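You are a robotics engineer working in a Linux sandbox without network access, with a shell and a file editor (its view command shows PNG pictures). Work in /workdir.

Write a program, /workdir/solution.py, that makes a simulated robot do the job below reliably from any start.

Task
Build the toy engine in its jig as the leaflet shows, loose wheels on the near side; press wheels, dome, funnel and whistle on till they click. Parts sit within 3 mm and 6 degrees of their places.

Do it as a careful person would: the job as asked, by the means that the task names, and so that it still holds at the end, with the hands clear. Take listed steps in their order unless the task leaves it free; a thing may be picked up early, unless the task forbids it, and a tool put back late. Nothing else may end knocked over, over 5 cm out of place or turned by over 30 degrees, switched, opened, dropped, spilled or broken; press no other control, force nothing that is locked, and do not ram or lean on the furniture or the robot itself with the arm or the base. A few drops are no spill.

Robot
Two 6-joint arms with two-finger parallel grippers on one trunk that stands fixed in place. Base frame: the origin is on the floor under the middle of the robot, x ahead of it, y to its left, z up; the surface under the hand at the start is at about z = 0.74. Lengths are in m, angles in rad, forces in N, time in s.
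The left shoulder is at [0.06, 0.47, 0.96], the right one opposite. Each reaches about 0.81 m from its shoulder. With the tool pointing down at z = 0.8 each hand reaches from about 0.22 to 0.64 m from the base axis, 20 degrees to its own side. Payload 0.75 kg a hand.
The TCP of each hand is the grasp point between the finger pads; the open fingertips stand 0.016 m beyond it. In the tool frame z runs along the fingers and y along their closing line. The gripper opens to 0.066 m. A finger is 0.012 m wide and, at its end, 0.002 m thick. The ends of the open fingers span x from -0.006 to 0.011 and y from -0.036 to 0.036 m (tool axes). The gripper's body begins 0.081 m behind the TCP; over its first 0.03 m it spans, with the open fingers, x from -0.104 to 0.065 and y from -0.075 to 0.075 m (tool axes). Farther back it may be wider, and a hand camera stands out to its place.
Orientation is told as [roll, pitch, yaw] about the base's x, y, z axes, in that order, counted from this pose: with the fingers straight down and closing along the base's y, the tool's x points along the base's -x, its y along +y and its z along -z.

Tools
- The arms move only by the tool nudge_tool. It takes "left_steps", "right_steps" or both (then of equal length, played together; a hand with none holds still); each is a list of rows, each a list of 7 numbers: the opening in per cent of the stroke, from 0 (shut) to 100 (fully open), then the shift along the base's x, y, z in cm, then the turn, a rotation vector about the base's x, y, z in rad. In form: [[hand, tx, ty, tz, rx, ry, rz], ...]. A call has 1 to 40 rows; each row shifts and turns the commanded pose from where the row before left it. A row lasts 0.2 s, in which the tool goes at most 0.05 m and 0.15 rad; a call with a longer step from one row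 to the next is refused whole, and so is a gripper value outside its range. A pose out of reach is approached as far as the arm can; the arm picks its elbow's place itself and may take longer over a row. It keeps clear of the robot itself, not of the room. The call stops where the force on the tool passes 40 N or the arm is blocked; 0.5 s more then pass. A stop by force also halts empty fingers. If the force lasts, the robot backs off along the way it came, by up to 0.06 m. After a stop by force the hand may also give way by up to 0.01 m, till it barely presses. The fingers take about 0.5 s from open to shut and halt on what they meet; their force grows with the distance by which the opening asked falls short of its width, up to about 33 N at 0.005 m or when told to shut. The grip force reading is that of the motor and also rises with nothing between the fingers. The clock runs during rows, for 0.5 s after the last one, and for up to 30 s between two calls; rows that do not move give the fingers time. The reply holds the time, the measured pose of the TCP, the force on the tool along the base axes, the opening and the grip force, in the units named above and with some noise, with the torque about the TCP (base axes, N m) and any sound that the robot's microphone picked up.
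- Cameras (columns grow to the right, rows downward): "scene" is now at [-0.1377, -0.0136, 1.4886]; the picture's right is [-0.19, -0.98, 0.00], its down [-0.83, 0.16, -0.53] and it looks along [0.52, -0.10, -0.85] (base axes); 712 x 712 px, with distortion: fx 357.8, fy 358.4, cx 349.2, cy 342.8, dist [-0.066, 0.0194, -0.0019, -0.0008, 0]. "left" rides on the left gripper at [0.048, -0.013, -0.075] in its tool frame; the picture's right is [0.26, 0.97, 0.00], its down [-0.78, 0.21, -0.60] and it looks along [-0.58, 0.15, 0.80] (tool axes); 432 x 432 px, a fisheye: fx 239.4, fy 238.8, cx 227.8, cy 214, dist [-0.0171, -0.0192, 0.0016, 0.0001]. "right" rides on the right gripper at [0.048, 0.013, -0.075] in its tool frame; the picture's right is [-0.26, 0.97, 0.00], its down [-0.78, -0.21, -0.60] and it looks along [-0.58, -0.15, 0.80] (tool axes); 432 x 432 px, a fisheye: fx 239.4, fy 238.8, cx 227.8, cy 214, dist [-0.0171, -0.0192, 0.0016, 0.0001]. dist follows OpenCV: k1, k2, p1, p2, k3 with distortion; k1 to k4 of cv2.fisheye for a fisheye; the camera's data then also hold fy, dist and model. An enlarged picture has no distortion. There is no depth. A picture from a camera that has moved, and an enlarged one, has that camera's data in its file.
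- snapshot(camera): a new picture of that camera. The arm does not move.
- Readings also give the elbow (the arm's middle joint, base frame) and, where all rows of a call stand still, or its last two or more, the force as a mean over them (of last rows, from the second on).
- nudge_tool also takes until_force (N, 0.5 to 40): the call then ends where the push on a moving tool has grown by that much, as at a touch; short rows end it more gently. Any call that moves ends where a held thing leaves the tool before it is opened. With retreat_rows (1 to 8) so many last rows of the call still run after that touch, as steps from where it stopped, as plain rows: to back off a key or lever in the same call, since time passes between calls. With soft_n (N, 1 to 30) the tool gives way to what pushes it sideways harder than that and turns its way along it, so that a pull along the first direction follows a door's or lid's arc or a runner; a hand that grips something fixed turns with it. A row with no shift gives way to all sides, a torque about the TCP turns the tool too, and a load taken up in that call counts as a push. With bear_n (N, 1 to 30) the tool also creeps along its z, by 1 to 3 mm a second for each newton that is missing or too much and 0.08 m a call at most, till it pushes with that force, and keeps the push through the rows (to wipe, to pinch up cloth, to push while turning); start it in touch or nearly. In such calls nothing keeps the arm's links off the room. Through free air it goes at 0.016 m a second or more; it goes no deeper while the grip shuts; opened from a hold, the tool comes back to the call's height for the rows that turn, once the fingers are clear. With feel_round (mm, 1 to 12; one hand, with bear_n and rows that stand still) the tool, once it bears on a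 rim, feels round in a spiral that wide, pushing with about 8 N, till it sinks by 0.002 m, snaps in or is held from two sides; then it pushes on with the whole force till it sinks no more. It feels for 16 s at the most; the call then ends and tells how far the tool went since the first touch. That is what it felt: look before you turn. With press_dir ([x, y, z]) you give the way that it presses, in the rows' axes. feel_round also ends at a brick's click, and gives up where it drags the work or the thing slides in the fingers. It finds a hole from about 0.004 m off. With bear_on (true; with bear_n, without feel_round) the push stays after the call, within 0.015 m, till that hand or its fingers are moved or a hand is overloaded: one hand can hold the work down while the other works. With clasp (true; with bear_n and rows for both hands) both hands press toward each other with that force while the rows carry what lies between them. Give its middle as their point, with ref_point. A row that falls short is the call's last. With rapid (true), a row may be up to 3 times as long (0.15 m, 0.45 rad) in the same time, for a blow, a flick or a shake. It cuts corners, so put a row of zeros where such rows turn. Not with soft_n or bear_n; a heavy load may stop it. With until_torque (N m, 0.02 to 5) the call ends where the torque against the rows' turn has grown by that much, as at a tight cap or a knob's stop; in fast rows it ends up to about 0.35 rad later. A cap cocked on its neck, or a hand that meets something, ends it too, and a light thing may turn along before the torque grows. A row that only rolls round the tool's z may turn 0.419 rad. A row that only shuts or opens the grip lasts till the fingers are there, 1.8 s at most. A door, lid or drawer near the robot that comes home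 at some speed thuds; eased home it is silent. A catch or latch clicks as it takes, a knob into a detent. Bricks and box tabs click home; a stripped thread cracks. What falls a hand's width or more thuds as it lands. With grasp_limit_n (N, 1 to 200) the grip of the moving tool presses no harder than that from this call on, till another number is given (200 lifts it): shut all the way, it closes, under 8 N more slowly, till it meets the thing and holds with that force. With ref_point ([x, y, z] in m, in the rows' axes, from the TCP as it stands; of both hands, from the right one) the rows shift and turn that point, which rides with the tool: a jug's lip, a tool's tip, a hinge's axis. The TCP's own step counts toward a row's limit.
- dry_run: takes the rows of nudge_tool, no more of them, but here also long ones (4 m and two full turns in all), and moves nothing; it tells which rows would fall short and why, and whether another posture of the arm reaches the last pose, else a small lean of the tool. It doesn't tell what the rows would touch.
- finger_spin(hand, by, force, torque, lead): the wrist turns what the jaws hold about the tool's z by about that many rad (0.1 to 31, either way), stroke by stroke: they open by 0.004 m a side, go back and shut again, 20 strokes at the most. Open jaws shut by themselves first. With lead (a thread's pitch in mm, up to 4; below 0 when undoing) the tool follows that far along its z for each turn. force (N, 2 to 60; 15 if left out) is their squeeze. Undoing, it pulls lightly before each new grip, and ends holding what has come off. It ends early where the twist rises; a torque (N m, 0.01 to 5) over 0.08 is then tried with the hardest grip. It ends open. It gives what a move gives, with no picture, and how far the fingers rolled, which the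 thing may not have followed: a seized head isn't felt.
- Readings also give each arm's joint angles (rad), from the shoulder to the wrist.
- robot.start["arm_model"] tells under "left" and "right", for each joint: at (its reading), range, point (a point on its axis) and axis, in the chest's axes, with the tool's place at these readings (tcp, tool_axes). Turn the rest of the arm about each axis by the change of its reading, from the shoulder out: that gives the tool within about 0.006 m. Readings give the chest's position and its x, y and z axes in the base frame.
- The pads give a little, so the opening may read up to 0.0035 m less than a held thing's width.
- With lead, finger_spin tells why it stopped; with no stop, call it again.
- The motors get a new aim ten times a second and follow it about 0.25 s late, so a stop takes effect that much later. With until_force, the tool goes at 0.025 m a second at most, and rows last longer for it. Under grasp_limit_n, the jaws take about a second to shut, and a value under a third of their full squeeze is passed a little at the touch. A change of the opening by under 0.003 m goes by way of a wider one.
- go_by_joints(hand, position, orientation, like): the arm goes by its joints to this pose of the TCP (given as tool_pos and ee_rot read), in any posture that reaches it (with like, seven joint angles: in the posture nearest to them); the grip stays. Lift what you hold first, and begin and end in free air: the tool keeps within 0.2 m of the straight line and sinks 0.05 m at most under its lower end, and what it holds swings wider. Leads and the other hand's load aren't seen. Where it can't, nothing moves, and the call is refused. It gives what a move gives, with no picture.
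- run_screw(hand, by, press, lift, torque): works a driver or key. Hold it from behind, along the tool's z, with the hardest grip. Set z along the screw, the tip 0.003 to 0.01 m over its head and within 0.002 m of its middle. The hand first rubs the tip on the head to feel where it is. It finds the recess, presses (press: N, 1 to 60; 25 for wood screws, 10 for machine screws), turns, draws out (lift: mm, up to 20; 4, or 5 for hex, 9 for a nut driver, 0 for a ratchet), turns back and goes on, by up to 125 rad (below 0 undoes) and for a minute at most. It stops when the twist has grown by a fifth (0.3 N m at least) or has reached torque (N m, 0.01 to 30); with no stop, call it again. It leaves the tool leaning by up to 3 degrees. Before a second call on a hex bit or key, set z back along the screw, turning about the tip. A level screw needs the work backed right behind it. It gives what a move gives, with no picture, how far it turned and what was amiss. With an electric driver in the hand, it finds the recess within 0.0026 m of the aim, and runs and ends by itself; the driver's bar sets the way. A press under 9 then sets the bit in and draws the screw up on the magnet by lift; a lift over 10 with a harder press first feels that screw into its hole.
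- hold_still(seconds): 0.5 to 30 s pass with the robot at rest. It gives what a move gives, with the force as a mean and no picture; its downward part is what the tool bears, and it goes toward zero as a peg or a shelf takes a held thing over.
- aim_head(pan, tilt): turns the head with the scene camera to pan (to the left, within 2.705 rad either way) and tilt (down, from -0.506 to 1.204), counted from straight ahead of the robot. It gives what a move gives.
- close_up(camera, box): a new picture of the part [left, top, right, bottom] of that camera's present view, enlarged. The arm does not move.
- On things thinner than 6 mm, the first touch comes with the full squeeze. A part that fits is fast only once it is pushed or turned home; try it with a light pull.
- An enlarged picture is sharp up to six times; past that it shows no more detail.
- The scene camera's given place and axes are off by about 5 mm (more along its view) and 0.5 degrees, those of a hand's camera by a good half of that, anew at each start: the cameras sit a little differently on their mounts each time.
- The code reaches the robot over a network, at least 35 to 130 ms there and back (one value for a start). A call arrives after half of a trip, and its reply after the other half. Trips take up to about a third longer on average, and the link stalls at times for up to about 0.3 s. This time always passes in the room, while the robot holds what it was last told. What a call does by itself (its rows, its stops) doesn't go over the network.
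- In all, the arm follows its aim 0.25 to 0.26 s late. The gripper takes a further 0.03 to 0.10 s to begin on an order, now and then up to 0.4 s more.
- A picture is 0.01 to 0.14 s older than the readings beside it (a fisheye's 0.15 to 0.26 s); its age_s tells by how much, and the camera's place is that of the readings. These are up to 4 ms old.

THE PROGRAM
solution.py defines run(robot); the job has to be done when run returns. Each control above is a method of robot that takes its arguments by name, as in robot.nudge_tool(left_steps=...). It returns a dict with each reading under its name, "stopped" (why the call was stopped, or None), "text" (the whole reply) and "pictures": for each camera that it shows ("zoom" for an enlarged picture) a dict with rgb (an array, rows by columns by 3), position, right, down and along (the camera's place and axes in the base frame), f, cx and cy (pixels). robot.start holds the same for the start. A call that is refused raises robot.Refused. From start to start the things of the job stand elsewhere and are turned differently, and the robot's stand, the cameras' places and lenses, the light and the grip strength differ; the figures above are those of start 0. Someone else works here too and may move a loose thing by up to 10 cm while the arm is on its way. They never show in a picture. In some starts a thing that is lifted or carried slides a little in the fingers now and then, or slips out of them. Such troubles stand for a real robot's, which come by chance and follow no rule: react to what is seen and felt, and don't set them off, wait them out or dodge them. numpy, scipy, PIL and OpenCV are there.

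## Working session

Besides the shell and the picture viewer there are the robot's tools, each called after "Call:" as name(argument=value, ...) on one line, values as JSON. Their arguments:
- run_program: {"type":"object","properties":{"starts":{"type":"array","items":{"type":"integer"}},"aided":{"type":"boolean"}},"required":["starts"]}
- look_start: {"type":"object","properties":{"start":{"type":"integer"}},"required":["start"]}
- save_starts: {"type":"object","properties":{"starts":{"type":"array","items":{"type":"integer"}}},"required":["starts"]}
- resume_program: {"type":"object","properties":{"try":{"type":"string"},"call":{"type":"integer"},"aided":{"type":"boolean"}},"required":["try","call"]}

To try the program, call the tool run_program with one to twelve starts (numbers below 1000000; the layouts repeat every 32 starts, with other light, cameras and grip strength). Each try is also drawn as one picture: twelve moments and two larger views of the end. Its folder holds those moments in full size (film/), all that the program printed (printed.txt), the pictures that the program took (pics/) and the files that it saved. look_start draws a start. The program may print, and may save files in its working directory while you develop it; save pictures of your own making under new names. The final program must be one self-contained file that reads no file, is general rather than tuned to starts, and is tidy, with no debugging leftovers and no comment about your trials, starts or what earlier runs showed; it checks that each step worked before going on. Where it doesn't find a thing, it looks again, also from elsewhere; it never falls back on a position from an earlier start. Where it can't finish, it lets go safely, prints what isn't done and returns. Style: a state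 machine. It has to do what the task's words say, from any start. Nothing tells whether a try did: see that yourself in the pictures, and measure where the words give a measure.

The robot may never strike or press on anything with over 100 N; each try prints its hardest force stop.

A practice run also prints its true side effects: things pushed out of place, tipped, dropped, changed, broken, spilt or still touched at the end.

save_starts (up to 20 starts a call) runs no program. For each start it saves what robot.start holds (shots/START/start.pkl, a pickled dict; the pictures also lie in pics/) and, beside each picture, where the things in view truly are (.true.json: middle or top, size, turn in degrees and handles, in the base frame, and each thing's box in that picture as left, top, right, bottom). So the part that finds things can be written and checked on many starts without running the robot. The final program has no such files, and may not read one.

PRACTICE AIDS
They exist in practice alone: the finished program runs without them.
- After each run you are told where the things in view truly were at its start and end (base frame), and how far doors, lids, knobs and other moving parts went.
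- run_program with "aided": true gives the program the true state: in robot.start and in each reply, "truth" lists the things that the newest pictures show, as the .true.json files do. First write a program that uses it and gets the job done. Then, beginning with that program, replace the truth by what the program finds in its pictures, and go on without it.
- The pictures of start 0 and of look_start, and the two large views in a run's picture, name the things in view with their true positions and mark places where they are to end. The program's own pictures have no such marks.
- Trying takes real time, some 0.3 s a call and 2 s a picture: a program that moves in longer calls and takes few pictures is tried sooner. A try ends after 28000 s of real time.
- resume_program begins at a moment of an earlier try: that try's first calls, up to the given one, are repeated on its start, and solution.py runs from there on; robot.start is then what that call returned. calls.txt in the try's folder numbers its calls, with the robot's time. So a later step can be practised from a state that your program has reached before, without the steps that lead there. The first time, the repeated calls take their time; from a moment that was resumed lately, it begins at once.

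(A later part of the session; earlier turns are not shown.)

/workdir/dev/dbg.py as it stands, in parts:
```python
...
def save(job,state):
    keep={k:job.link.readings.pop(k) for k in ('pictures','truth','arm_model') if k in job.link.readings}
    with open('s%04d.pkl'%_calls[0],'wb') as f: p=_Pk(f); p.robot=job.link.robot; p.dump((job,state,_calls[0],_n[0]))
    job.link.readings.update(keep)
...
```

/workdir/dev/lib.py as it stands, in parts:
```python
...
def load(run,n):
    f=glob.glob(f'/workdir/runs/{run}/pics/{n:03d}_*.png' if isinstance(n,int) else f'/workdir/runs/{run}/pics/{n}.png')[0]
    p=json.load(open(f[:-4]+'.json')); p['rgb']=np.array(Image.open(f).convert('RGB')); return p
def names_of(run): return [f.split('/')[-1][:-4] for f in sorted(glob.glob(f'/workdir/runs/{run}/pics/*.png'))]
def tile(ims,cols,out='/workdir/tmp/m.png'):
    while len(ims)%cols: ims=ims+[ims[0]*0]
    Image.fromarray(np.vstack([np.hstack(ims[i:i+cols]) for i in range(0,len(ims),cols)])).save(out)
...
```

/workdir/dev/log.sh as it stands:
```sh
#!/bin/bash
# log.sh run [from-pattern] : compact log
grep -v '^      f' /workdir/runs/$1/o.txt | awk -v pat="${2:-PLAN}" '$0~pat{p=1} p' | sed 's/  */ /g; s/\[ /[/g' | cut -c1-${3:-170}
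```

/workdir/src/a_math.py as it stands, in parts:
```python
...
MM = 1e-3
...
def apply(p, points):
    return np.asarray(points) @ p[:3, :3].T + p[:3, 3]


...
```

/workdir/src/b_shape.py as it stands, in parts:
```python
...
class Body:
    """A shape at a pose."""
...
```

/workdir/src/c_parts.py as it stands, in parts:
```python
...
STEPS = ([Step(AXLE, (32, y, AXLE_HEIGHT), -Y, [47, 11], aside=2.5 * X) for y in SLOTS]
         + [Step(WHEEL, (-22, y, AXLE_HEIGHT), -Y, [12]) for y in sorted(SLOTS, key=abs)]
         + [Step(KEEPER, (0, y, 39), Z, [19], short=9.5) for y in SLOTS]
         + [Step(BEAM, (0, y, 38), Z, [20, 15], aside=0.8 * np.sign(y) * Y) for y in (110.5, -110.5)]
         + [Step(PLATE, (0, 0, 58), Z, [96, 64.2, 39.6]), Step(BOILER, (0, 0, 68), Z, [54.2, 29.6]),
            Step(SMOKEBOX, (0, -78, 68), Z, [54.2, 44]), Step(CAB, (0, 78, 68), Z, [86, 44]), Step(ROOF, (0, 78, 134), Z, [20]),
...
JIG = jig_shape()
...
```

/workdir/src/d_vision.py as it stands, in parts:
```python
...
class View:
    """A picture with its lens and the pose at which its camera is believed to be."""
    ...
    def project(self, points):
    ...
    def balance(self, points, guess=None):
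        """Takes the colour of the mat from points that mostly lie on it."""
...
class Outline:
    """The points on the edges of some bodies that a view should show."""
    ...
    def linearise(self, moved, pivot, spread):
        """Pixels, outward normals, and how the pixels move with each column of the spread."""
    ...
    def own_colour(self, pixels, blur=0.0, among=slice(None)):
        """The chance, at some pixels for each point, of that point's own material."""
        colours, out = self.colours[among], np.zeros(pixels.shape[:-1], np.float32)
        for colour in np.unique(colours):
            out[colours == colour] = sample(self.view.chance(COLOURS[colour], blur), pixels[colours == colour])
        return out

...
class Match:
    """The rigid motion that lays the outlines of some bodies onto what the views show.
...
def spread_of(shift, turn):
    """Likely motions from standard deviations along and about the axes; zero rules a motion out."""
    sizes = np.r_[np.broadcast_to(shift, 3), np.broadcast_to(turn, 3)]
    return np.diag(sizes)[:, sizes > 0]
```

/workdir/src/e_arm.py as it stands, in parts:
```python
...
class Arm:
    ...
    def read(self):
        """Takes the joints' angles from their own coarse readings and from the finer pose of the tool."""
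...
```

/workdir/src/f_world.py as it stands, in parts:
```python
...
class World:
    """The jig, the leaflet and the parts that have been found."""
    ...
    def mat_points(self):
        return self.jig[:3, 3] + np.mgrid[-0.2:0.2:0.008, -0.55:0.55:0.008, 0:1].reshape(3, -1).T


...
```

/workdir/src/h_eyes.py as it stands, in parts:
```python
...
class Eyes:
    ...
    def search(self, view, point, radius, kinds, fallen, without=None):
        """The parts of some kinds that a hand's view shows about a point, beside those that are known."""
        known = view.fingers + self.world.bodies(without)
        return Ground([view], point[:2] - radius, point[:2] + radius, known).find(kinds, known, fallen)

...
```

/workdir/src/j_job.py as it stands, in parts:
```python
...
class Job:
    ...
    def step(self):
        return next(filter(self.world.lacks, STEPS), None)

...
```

View /workdir/tmp/m.png

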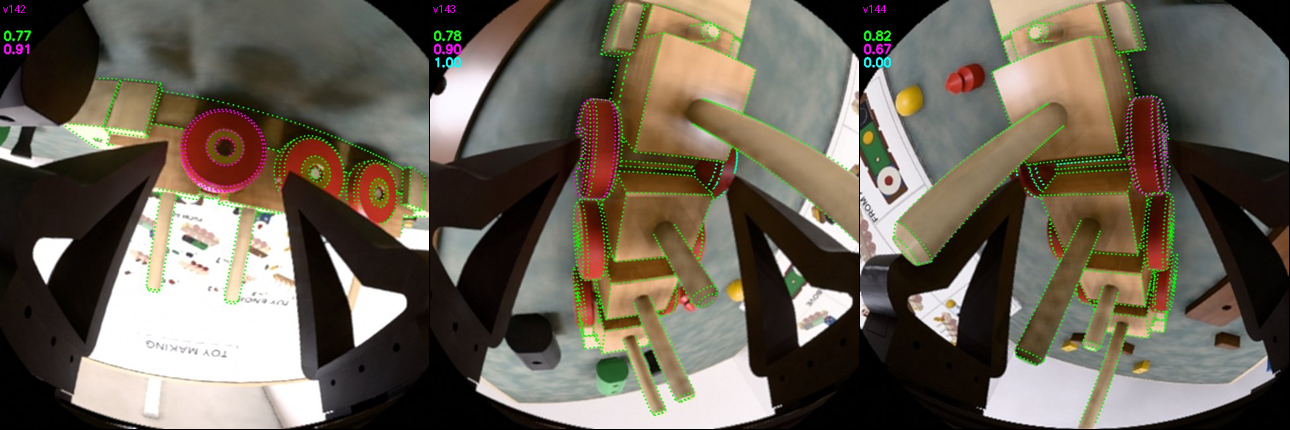

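```bash
cd /workdir; dev/log.sh 042_start7 'PLAN.*keeper' 135 | grep -vE 'PICK|FIT call|INSPECT|settle|SET_DOWN|adv True|  gap' | grep -E 'PLAN|held|TRUE|TROUBLE|adv|#|bear|survey|UNCL|locate.*(False)' | sed 's/^ *[0-9]* //; s/array//' | head -120
```

```text
PLAN s457 [the keeper at +52 mm] keeper at [610. 313.] left lean 12>12 w 39.6 cost 0.1+1.0 FIT 3s
held v112 0.67 0.70 0.70 n 57 True [-1.8 -0.3 0.1 -1.7 -32.9 5.9] gap 38.9
held v113 0.77 0.78 0.76 n 46 True [-1.8 -0.2 0.2 0.8 -30. 2.9] gap 38.9
TRUE the keeper at +52 mm [(([6., 0., -0.]), 0, 90.0)]
TROUBLE the keeper at +52 mm does not sit in its place
survey missing [] fallen []
PLAN s500 [the keeper at +0 mm] keeper at [558. 377.] left lean 12>12 w 39.6 cost 0.1+1.0 FIT 1s
held v124 0.93 n 50 True [-0.6 -0.3 1.9 -3.3 -5. 4.2] gap 38.6
held v125 0.73 0.73 0.74 n 52 True [0.1 -0.8 1.2 -0.9 7.7 3.3] gap 38.6
TRUE the keeper at +0 mm [(([6., 2., -0.]), 0, -90.0)]
TROUBLE the keeper at +0 mm does not sit in its place
survey missing [] fallen []
PLAN s539 [the keeper at -52 mm] keeper at [553. 321.] left lean 12>12 w 39.6 cost 0.1+1.1 FIT 1s
held v136 0.70 0.73 0.71 n 36 True [-1.8 0.3 0.6 -0.2 -12.8 1.7] gap 38.8
held v137 0.80 0.80 0.85 n 35 True [-0.1 -0.8 -1.5 4.2 17.3 5.5] gap 38.8
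adv False n 4 end 14.0 miss [-1.4 1.1 -18.7 6.9 -2.8 1.5] lag [2.7 -2. 4.4]
held v138 0.68 0.66 0.66 n 39 True [-1.2 -0.6 -0.4 -1.1 -9.3 1. ] gap 38.8
TRUE the keeper at -52 mm [(([4., 1., -0.]), 0, -90.0)]
PLAN s581 [the buffer beam at +110 mm] buffer beam at [386. 173.] left lean 24>24 w 58.0 cost 0.4+0.4 FIT 0s
held v142 0.98 n 85 True [-0.2 0.3 -0.1 -2.5 3.8 6.1] gap 56.8
held v143 0.96 n 85 True [-0.2 0.3 0.1 -3.9 6.7 6. ] gap 56.8
adv False n 3 end -1.5 miss [0.2 -0.1 -0.4 3.9 0.6 -3. ] lag [-0.2 -0.7 3.5]
TRUE the buffer beam at +110 mm [(([7., 2., 0.]), 0, 91.0)]
PLAN s622 [the buffer beam at -110 mm] buffer beam at [284. 581.] left lean 24>24 w 58.0 cost 0.3+1.6 FIT 0s
held v147 0.90 n 91 True [0.2 0.2 0.3 3.3 0.2 0.1] gap 57.0
held v148 0.90 n 90 True [0.2 0.2 0.2 3.9 -0.6 0.3] gap 57.0
adv False n 4 end 10.0 miss [-0.2 1.6 -14.4 8. 1.8 0.8] lag [2.1 -2.2 7.6]
held v149 0.91 n 91 True [0.2 0.2 0.3 3. -0.3 0.4] gap 57.0
adv False n 5 end -1.5 miss [-0.3 0.2 0.5 2.5 -1.5 2.5] lag [-0.8 2.1 2. ]
TRUE the buffer beam at -110 mm [(([6., 1., 0.]), 0, -90.0)]
PLAN s682 [the footplate at +0 mm] footplate at [298. 10.] left lean 0>0 w 58.0 cost 0.2+0.3 FIT 0s
held v153 1.00 n 149 True [-0.6 0.1 0.1 -1.8 0.1 -7. ] gap 57.2
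held v154 0.99 n 149 True [-0.6 0.1 0.1 -1.1 -0.3 -6.9] gap 57.2
adv False n 5 end -1.5 miss [-0.1 0.9 0.2 2.8 4.3 4.5] lag [-0.4 0.8 2.8]
TRUE the footplate at +0 mm [(([7., 0., 0.]), 0, 90.0)]
PLAN s740 [the boiler at +0 mm] boiler at [603. 114.] left lean 24>24 w 50.0 cost 1.4+0.4 FIT 0s
held v158 0.96 n 199 True [-0.4 0.3 -0.2 -1.4 2.4 -6.9] gap 48.6
held v159 0.95 n 199 True [-0.4 0.3 -0.2 -1.3 2.6 -7. ] gap 48.6
adv False n 4 end -1.5 miss [-0.4 0.1 0.1 7.8 1.5 -3.3] lag [-0.3 -1.4 4.3]
TRUE the boiler at +0 mm [(([7., 1., -0.]), 0, 90.0)]
PLAN s783 [the smokebox at -78 mm] smokebox at [584. -149.] right lean 30>30 w 50.0 cost 0.5+0.8 FIT 0s
held v163 0.96 n 108 True [-0.4 -0.1 0.2 3.7 7.3 -3.2] gap 48.6
held v164 0.94 n 108 True [-0.3 -0. 0.3 2.6 9.7 -4.3] gap 48.6
adv False n 4 end -1.5 miss [-0.4 -0.4 0.6 -3.3 4.1 1.5] lag [0.8 -0.7 2. ]
TRUE the smokebox at -78 mm [(([7., 1., -0.]), 0, 90.0)]
PLAN s831 [the cab at +78 mm] cab at [330. -378.] right lean 12>12 w 52.0 cost 0.1+0.1 to [294. -1.] 0s
held v168 1.00 n 158 True [0.9 0.1 0.3 -1.8 11.1 2.3] gap 51.3
adv False n 3 end -1.5 miss [-0.5 0.3 -1.4 -0.6 1.4 -6.4] lag [0.9 -1.6 1.9]
PLAN s853 [the cab at +78 mm] cab at [296. -4.] left lean 0>0 w 52.0 cost 0.0+0.1 FIT 0s
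held v172 1.00 n 137 True [-0.1 -0.2 -0.8 8.3 0.7 -0.4] gap 51.5
held v173 0.99 n 136 True [-0.1 -0.2 -0.8 8.4 1.3 -0.7] gap 51.5
adv False n 4 end -1.5 miss [-0.1 0.1 0.4 2.2 -0.4 1.2] lag [-1.3 -1.6 2.5]
TRUE the cab at +78 mm [(([7., 1., -0.]), 0, -90.0)]
PLAN s906 [the roof at +78 mm] roof at [598. -338.] right lean 0>0 w 58.0 cost 0.0+0.0 to [294. -26.] 1s
held v177 0.93 n 89 True [-0.3 0. 0.2 5.8 -6.1 -0.7] gap 56.3
adv False n 4 end -1.5 miss [-1. -2.2 -1.1 -5.6 -0. 5.2] lag [0.9 2. 4.1]
PLAN s939 [the roof at +78 mm] roof at [296. -24.] left lean 0>0 w 58.0 cost 0.0+0.5 FIT 0s
held v181 0.87 n 94 True [0.1 0.3 -0.2 -1.2 -21.3 0.3] gap 56.6
held v182 0.86 n 94 True [0. 0.3 -0.1 0.1 -23.3 -0.5] gap 56.6
adv False n 5 end -1.5 miss [-0.6 -0.3 0.8 0.8 -0.2 -0.9] lag [-0.3 -1.6 2.2]
TRUE the roof at +78 mm [(([8., 2., 0.]), 0, 148.0)]
PLAN s984 [the dome at -26 mm] dome at [405. 51.] left lean 12>12 w 28.0 cost 0.1+1.0 FIT 1s
held v186 1.00 n 50 True [-1.3 0.5 0.7 -1.5 -5.3 0.2] gap 26.5
held v187 0.99 n 47 True [-1.2 0.5 0.7 2.4 -2. -0.8] gap 26.5
#1013 nudge_tool heard: snap
adv False n 5 end -1.5 miss [-0.8 0.3 1. 3.9 4.6 1. ] lag [2.2 -1.2 2.6]
bear [-0. -0. -5.] moved [-0. -0. 0.] F [-7.5, 6.9, 3.7]
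TRUE the dome at -26 mm []
PLAN s1022 [the funnel at -78 mm] funnel at [633. -260.] right lean 24>24 w 33.6 cost 0.3+0.6 FIT 0s
held v191 0.99 n 50 True [0.2 0.6 -0.4 -9. 5.1 4.1] gap 32.3
held v192 0.99 n 45 True [0.3 0.7 -0.6 -11.9 5.4 5.1] gap 32.3
#1057 nudge_tool heard: snap
adv False n 3 end -1.5 miss [-0.2 -0.1 -1.3 -3.1 -0.9 2.1] lag [3.2 -2.3 2.1]
bear [-0. -0. -5.] moved [0.7 -0.1 0.1] F [-2.9, -2.6, 8.9]
TRUE the funnel at -78 mm []
PLAN s1064 [the whistle at +78 mm] whistle at [402. -18.] left lean 12>12 w 19.6 cost 0.1+1.4 FIT 1s
held v196 0.89 n 39 True [-0.6 0.2 -0. -4.6 -16. 0.7] gap 18.6
held v197 0.88 n 40 True [-0.8 0.2 0.3 -6. -19. 1. ] gap 18.6
adv False n 2 end -1.5 miss [-0. 0.3 -2.8 -0.5 2.1 1.1] lag [-0.4 -0.4 3.1]
#1094 nudge_tool heard: snap
bear [-0. -0. -5.] moved [0. 0.5 -0.9] F [-3.7, 3.9, 2.6]
TRUE the whistle at +78 mm []
```

```bash
cd /workdir; grep -A3 'TRUE the keeper' runs/042_start7/o.txt | grep locate | sed 's/  */ /g'; python3 - <<'EOF'
from PIL import Image
import glob
fs=['v111','v112','v113','v114','v125','v126']
W=Image.new('RGB',(3*440,2*440))
for i,f in enumerate(fs):
    im=Image.open(f'/workdir/runs/042_start7/{f}.jpg').crop((190,130,470,410)).resize((440,440),Image.LANCZOS); W.paste(im,((i%3)*440,(i//3)*440))
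W.save('/workdir/tmp/m.png')
EOF
```

```text
 651 locate keeper v114 0.99/32 True [ 0.8 -1.3 4.5 0. 0. 16.4]
 703 locate keeper v126 0.93/15 True [-0.5 2.1 -2.6 0. 0. 16.9]
 762 locate keeper v139 0.93/21 True [ -1.9 0.5 1.9 0. 0. -19.1]
```

View /workdir/tmp/m.png

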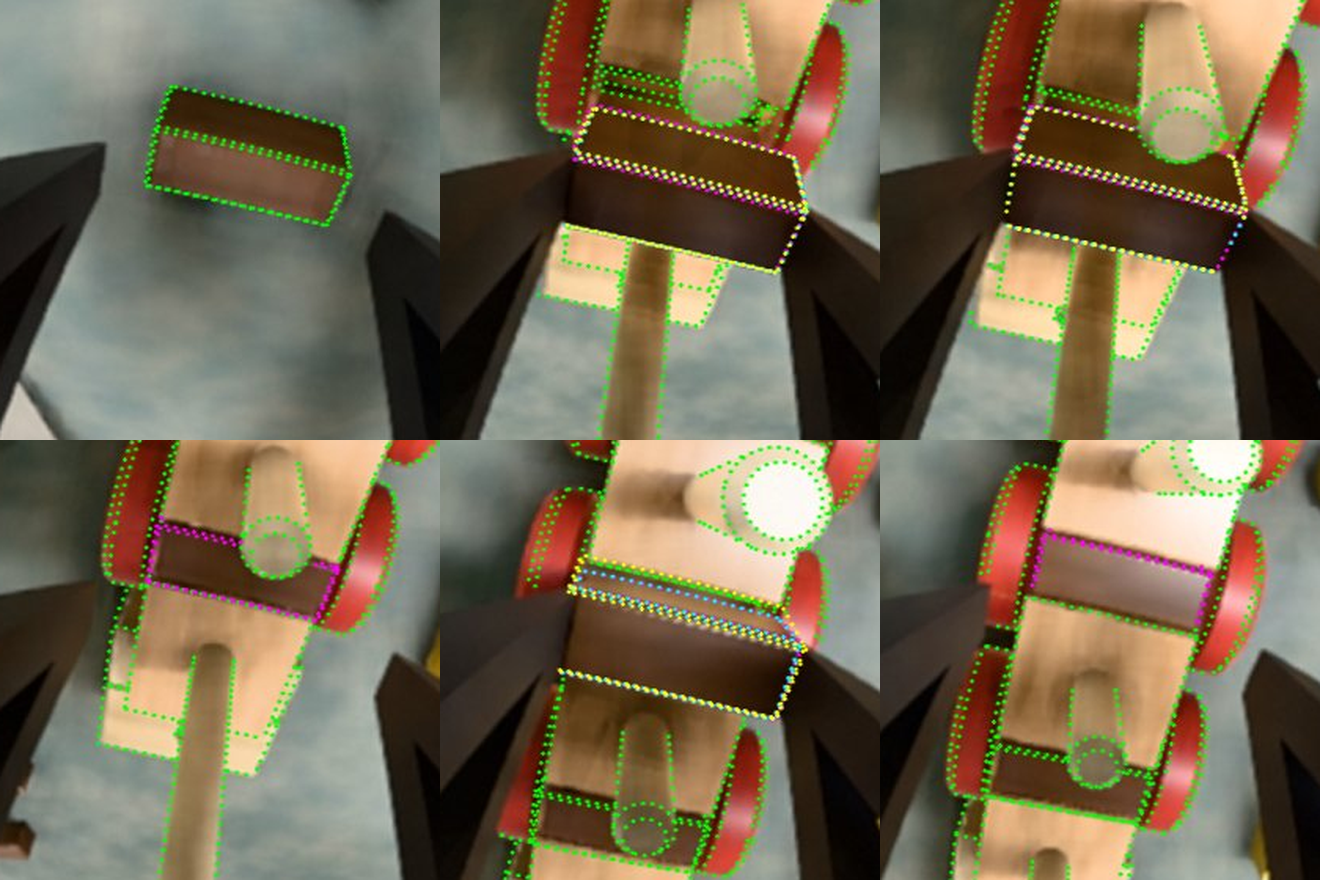

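```bash
cd /workdir; python3 - <<'EOF'
import glob,re
for d in sorted(glob.glob('/workdir/runs/04[12]_start*')):
    cur=None
    for l in open(d+'/o.txt'):
        l=re.sub(r'\[ ','[',re.sub(r' +',' ',l.strip()))
        if ' PLAN ' in l: cur=[]; tilt=''; arm=re.search(r'(left|right) lean \S+',l).group().replace(' lean ','')[0:1]+l.split('>')[1].split()[0]
        elif ' axle v' in l and 'tilt' in l: tilt=l.split('tilt')[1]
        elif ' bore ' in l:
            v=[float(x) for x in re.search(r'wheel \[(.*?)\]',l).group(1).split()]; cur.append('%.1f@%.0f'%((v[0]**2+v[1]**2)**.5,v[2]))
        elif 'TRUE the wheel' in l: print(d.split('/')[-1][1:].replace('start',''),arm,tilt,' '.join(cur))
EOF
cat dev/lib.py | head -40; ls runs/042_start15/pics | tail -12; ls runs/042_start15/*.pkl | tail -5; grep -n 'SURVEY' runs/042_start{15,5,13,9,4,7}/o.txt | sed 's/  */ /g' | head -20
```

```text
41_13 l54  2.2 0.1@-10 0.9@-6 1.2@-1 0.8@-1 1.7@0 1.7@0 0.5@1 2.1@3
41_13 l55  4.9 0.7@-10 0.4@-7 0.7@-3 0.5@-1 0.2@0 0.9@2 0.4@2 0.7@5
41_13 r54  3.4 0.8@-10 0.6@-7 1.0@-2 0.8@-2 0.3@-1 0.1@1 0.1@2 0.5@6
41_2 l55  2.6 0.6@-10 0.7@-6 0.5@-2 0.7@-0 1.6@1 0.9@1 1.3@2 0.6@2 0.2@3
41_5 l54  2.2 1.1@-10 0.3@-6 0.0@-2 1.1@-1 1.3@0 0.8@0 1.1@1 0.4@1 0.1@2 0.8@4
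41_5 l54  2.1 2.2@-10 1.3@-6 1.2@-3 1.5@-0 0.5@-0 0.6@1 0.4@2 1.2@4
41_5 l55  6.1 0.7@-9 0.1@-5 0.6@-1 0.2@-0 0.7@2 0.4@4
41_9 r55  2.0 0.9@-10 0.3@-6 1.1@-2 0.7@-2 0.2@-1 1.6@1 0.5@2 0.1@3
41_9 l55  1.9 0.5@-10 0.8@-6 1.1@-2 0.5@-2 0.3@-1 0.6@1 1.0@3 0.3@4
41_9 r54  2.2 0.2@-10 1.1@-7 0.1@-4 0.6@-2 0.5@0 0.2@3 0.2@4
42_13 l54  5.5 0.1@-10 1.8@-6 0.7@-2 0.2@-0 0.9@1 0.4@1 0.3@3
42_13 l55  9.3 0.4@-10 0.9@-7 0.4@-3 0.6@-2 0.2@0 0.0@2 0.0@4
42_13 r54  8.4 0.5@-9 0.7@-5 0.9@-1 0.8@0 0.9@0 0.1@0 0.6@2 0.4@3
42_15 l54  5.3 0.4@-10 1.8@-6 1.1@-3 0.6@-2 0.4@-0 0.3@1 0.2@3
42_15 l54  4.7 0.4@-9 0.3@-6 0.7@-2 0.6@-1 0.8@1 1.3@2 0.3@1 0.8@3 0.6@3 0.5@4
42_15 l54  4.2 0.9@-10 0.5@-6 0.4@-2 0.9@-1 1.1@-1 0.7@-1 1.6@0 0.4@1 1.2@2 2.4@2 2.2@2 1.8@2 0.9@3 1.5@3
42_5 l54  1.6 0.8@-9 1.4@-6 1.9@-2 0.6@-2 0.8@-0 0.6@1 1.2@3
42_5 l54  4.1 0.5@-10 0.4@-7 0.4@-3 0.7@-2 0.4@-1 0.3@0 1.0@2 0.5@3 0.3@4
42_5 l55  4.0 0.9@-10 0.2@-5 0.9@-2 0.8@-1 0.9@-0 0.3@0 0.7@0 1.4@2 1.3@3 0.5@3
42_7 l55  2.5 0.3@-10 0.3@-6 0.1@-3 0.4@-2 1.0@0 1.1@0 0.5@0 1.5@2 0.4@3
42_7 l54  3.1 0.6@-10 0.3@-6 0.2@-3 0.3@-2 0.1@0 0.7@2 0.6@5
42_7 l55  2.4 0.7@-10 0.4@-6 0.6@-2 0.8@-1 0.5@1 0.2@2 0.7@5
import os; os.environ['OMP_NUM_THREADS']='1'; os.environ['OPENBLAS_NUM_THREADS']='1'
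import glob,json,pickle,time,sys
from PIL import Image
for _f in sorted(glob.glob('/workdir/src/*.py')): exec(compile(open(_f).read(),_f,'exec'))
np.set_printoptions(precision=2,suppress=True,linewidth=170)
def load(run,n):
    f=glob.glob(f'/workdir/runs/{run}/pics/{n:03d}_*.png' if isinstance(n,int) else f'/workdir/runs/{run}/pics/{n}.png')[0]
    p=json.load(open(f[:-4]+'.json')); p['rgb']=np.array(Image.open(f).convert('RGB')); return p
def names_of(run): return [f.split('/')[-1][:-4] for f in sorted(glob.glob(f'/workdir/runs/{run}/pics/*.png'))]
def tile(ims,cols,out='/workdir/tmp/m.png'):
    while len(ims)%cols: ims=ims+[ims[0]*0]
    Image.fromarray(np.vstack([np.hstack(ims[i:i+cols]) for i in range(0,len(ims),cols)])).save(out)
def dots(im,uv,col,s=1,r=12):
    for u,w in uv: cv2.circle(im,(int(((u+.5)*s-.5)*16),int(((w+.5)*s-.5)*16)),r,col,-1,cv2.LINE_AA,4)
KINDS=list(dict.fromkeys(s.kind for s in STEPS))
def kind_of(name): return next((k for k in KINDS[::-1] if name.endswith(k.name)),None)
def truth(st):
    d={}
    for f in sorted(glob.glob(f'/workdir/shots/{st}/pics/*.true.json')):
        for t in json.load(open(f))['things']: d[t['name'],tuple(t['centre'])]=t
    return list(d.values())
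def overlay(v,rgb,bodies,s=1,hiders=(),im=None,col=(0,255,0)):
    if im is None: im=cv2.resize(rgb,None,fx=s,fy=s,interpolation=cv2.INTER_CUBIC)
    o=Outline(v,bodies,list(hiders),np.eye(4),spacing=4/s); dots(im,v.project(o.points),col,s,11); return im
def hand_views(run,ns):
    out=[]
    for n in ns:
        d=pickle.load(open(f'/workdir/runs/{run}/v{n:03d}.pkl','rb')); v=View(d['picture']); v.pose=d['pose']; v.mat=d['mat']; v.rgb=np.asarray(d['picture']['rgb'])
        w=World(d['jig']); w.leaflet=d['leaflet']
        for nm,p,f in d['things']: t=Thing(kind_of(nm),p); t.fitted=f; w.things.append(t)
        v.fingers=finger_bodies(d['tool'],d['gap']); v.world=w; v.tool=d['tool']; v.gap=d['gap']; v.n=n; out.append(v)
    return out
def register(v,s=.004,a=.02):
    m=Match([v],v.world.engine(),v.fingers+v.world.loose(),v.eye,spread_of(s,a)); v.pose=inv(m.motion)@v.pose; v.fingers=finger_bodies(inv(m.motion)@v.tool,v.gap); return m.score
def mm(v): return np.round(np.asarray(v)*1e3,1)
606_zoom.json
606_zoom.png
607_zoom.json
607_zoom.png
608_zoom.json
608_zoom.png
609_zoom.json
609_zoom.png
610_zoom.json
610_zoom.png
614_right.json
614_right.png
runs/042_start15/s0559.pkl
runs/042_start15/s0560.pkl
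runs/042_start15/s0568.pkl
runs/042_start15/s0572.pkl
runs/042_start15/world.pkl
runs/042_start15/o.txt:110: 376 SURVEY call 225 real 337
runs/042_start15/o.txt:279: 730 SURVEY call 547 real 707
runs/042_start15/o.txt:285: 751 SURVEY call 560 real 727
runs/042_start5/o.txt:273: 604 SURVEY call 456 real 633
runs/042_start5/o.txt:279: 627 SURVEY call 469 real 659
runs/042_start5/o.txt:285: 649 SURVEY call 482 real 681
runs/042_start13/o.txt:72: 248 SURVEY call 143 real 237
runs/042_start13/o.txt:109: 342 SURVEY call 225 real 323
runs/042_start13/o.txt:224: 633 SURVEY call 489 real 618
runs/042_start9/o.txt:110: 384 SURVEY call 227 real 359
runs/042_start9/o.txt:140: 457 SURVEY call 282 real 447
runs/042_start9/o.txt:170: 533 SURVEY call 339 real 526
runs/042_start4/o.txt:46: 208 SURVEY call 103 real 204
runs/042_start4/o.txt:76: 281 SURVEY call 160 real 283
runs/042_start4/o.txt:106: 350 SURVEY call 216 real 356
runs/042_start7/o.txt:291: 651 SURVEY call 492 real 665
runs/042_start7/o.txt:316: 703 SURVEY call 531 real 713
```

```bash
cd /workdir; cat > dev/rev.py <<'EOF'
exec(open('/workdir/dev/lib.py').read())
def showing(view,w,step,placed):
    bodies=step.kind.bodies(w.jig@step.place); others=[b for s in placed if s is not step for b in s.kind.bodies(w.jig@s.place)]+[Body(JIG,w.jig,'wood')]
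    m=Match([view],bodies[:1],others,apply(w.jig@step.place,step.kind.middle),spread_of((2*MM,.7*MM,.7*MM),0))
    o=Outline(view,bodies[:1],others,m.motion,2); px,n,_=o.linearise(m.motion,m.pivot,m.spread)
    return '%.2f/%d/%.2f'%(m.score,m.count,o.own_colour(px-n*2)[o.rim].mean() if o.rim.any() else -1)
ims=[]
for run,call,placed in (('042_start15',225,3),('042_start15',560,6),('042_start5',469,6),('042_start13',143,2),('042_start13',489,6),('042_start9',227,3),('042_start4',103,1),('042_start7',492,7),('042_start7',531,8)):
    w=World(); w.jig=pickle.load(open(f'/workdir/runs/{run}/world.pkl','rb'))[0]
    ns=names_of(run); sc=[i for i,n in enumerate(ns) if n.endswith('scene') and i+6<len(ns) and ns[i+6].endswith('zoom') and ns[i+1].endswith('zoom') and ns[i+3].endswith('zoom')]
    i=min(sc,key=lambda i:abs(int(ns[i][:-6])-call*1.07)); whole=View(load(run,ns[i])); whole.balance(w.mat_points()); p=load(run,ns[i+4]); v=View(p); v.balance(w.mat_points(),whole.mat)
    print(run,call,ns[i],placed,' '.join(showing(v,w,s,STEPS[:placed]) for s in STEPS[:min(9,placed+2)]))
    u=v.project(w.jig[:3,3]+Z*.04).astype(int); ims.append(cv2.resize(p['rgb'][max(u[1]-70,0):,max(u[0]-140,0):][:140,:280],(440,220)))
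tile(ims,3)
EOF
python3 dev/rev.py
```

```text
042_start15 225 258_scene 3 1.00/11/0.98 1.00/11/1.00 0.85/15/0.82 0.21/43/0.00 0.17/42/0.00
042_start15 560 604_scene 6 1.00/11/1.00 1.00/12/1.00 0.69/5/0.42 0.98/43/1.00 0.98/42/1.00 0.91/41/0.93 0.00/0/0.00 0.00/0/0.00
042_start5 469 498_scene 6 1.00/10/1.00 1.00/12/1.00 0.76/12/0.74 1.00/42/1.00 1.00/42/1.00 0.74/43/0.65 0.00/0/0.00 0.00/0/0.00
042_start13 143 169_scene 2 0.92/12/1.00 1.00/10/0.99 0.11/11/0.00 0.17/43/0.00
042_start13 489 531_scene 6 0.92/13/0.98 1.00/12/0.99 0.39/12/0.44 0.98/41/0.98 1.00/43/0.98 0.20/38/0.00 0.00/0/0.00 0.00/0/0.00
042_start9 227 260_scene 3 1.00/12/1.00 1.00/12/1.00 0.34/12/0.69 0.18/43/0.00 0.20/42/0.00
042_start4 103 128_scene 1 0.44/7/0.94 0.22/5/0.00 0.20/8/0.00
042_start7 492 537_scene 7 1.00/9/0.95 1.00/11/1.00 0.94/12/0.98 0.99/38/1.00 1.00/41/1.00 0.99/38/1.00 0.00/0/0.80 0.00/0/0.00 0.00/0/0.00
042_start7 531 577_scene 8 1.00/9/1.00 1.00/10/0.99 1.00/11/0.98 0.98/41/1.00 0.98/41/1.00 0.99/38/1.00 0.00/0/0.43 0.00/0/0.72 0.00/0/0.01
```

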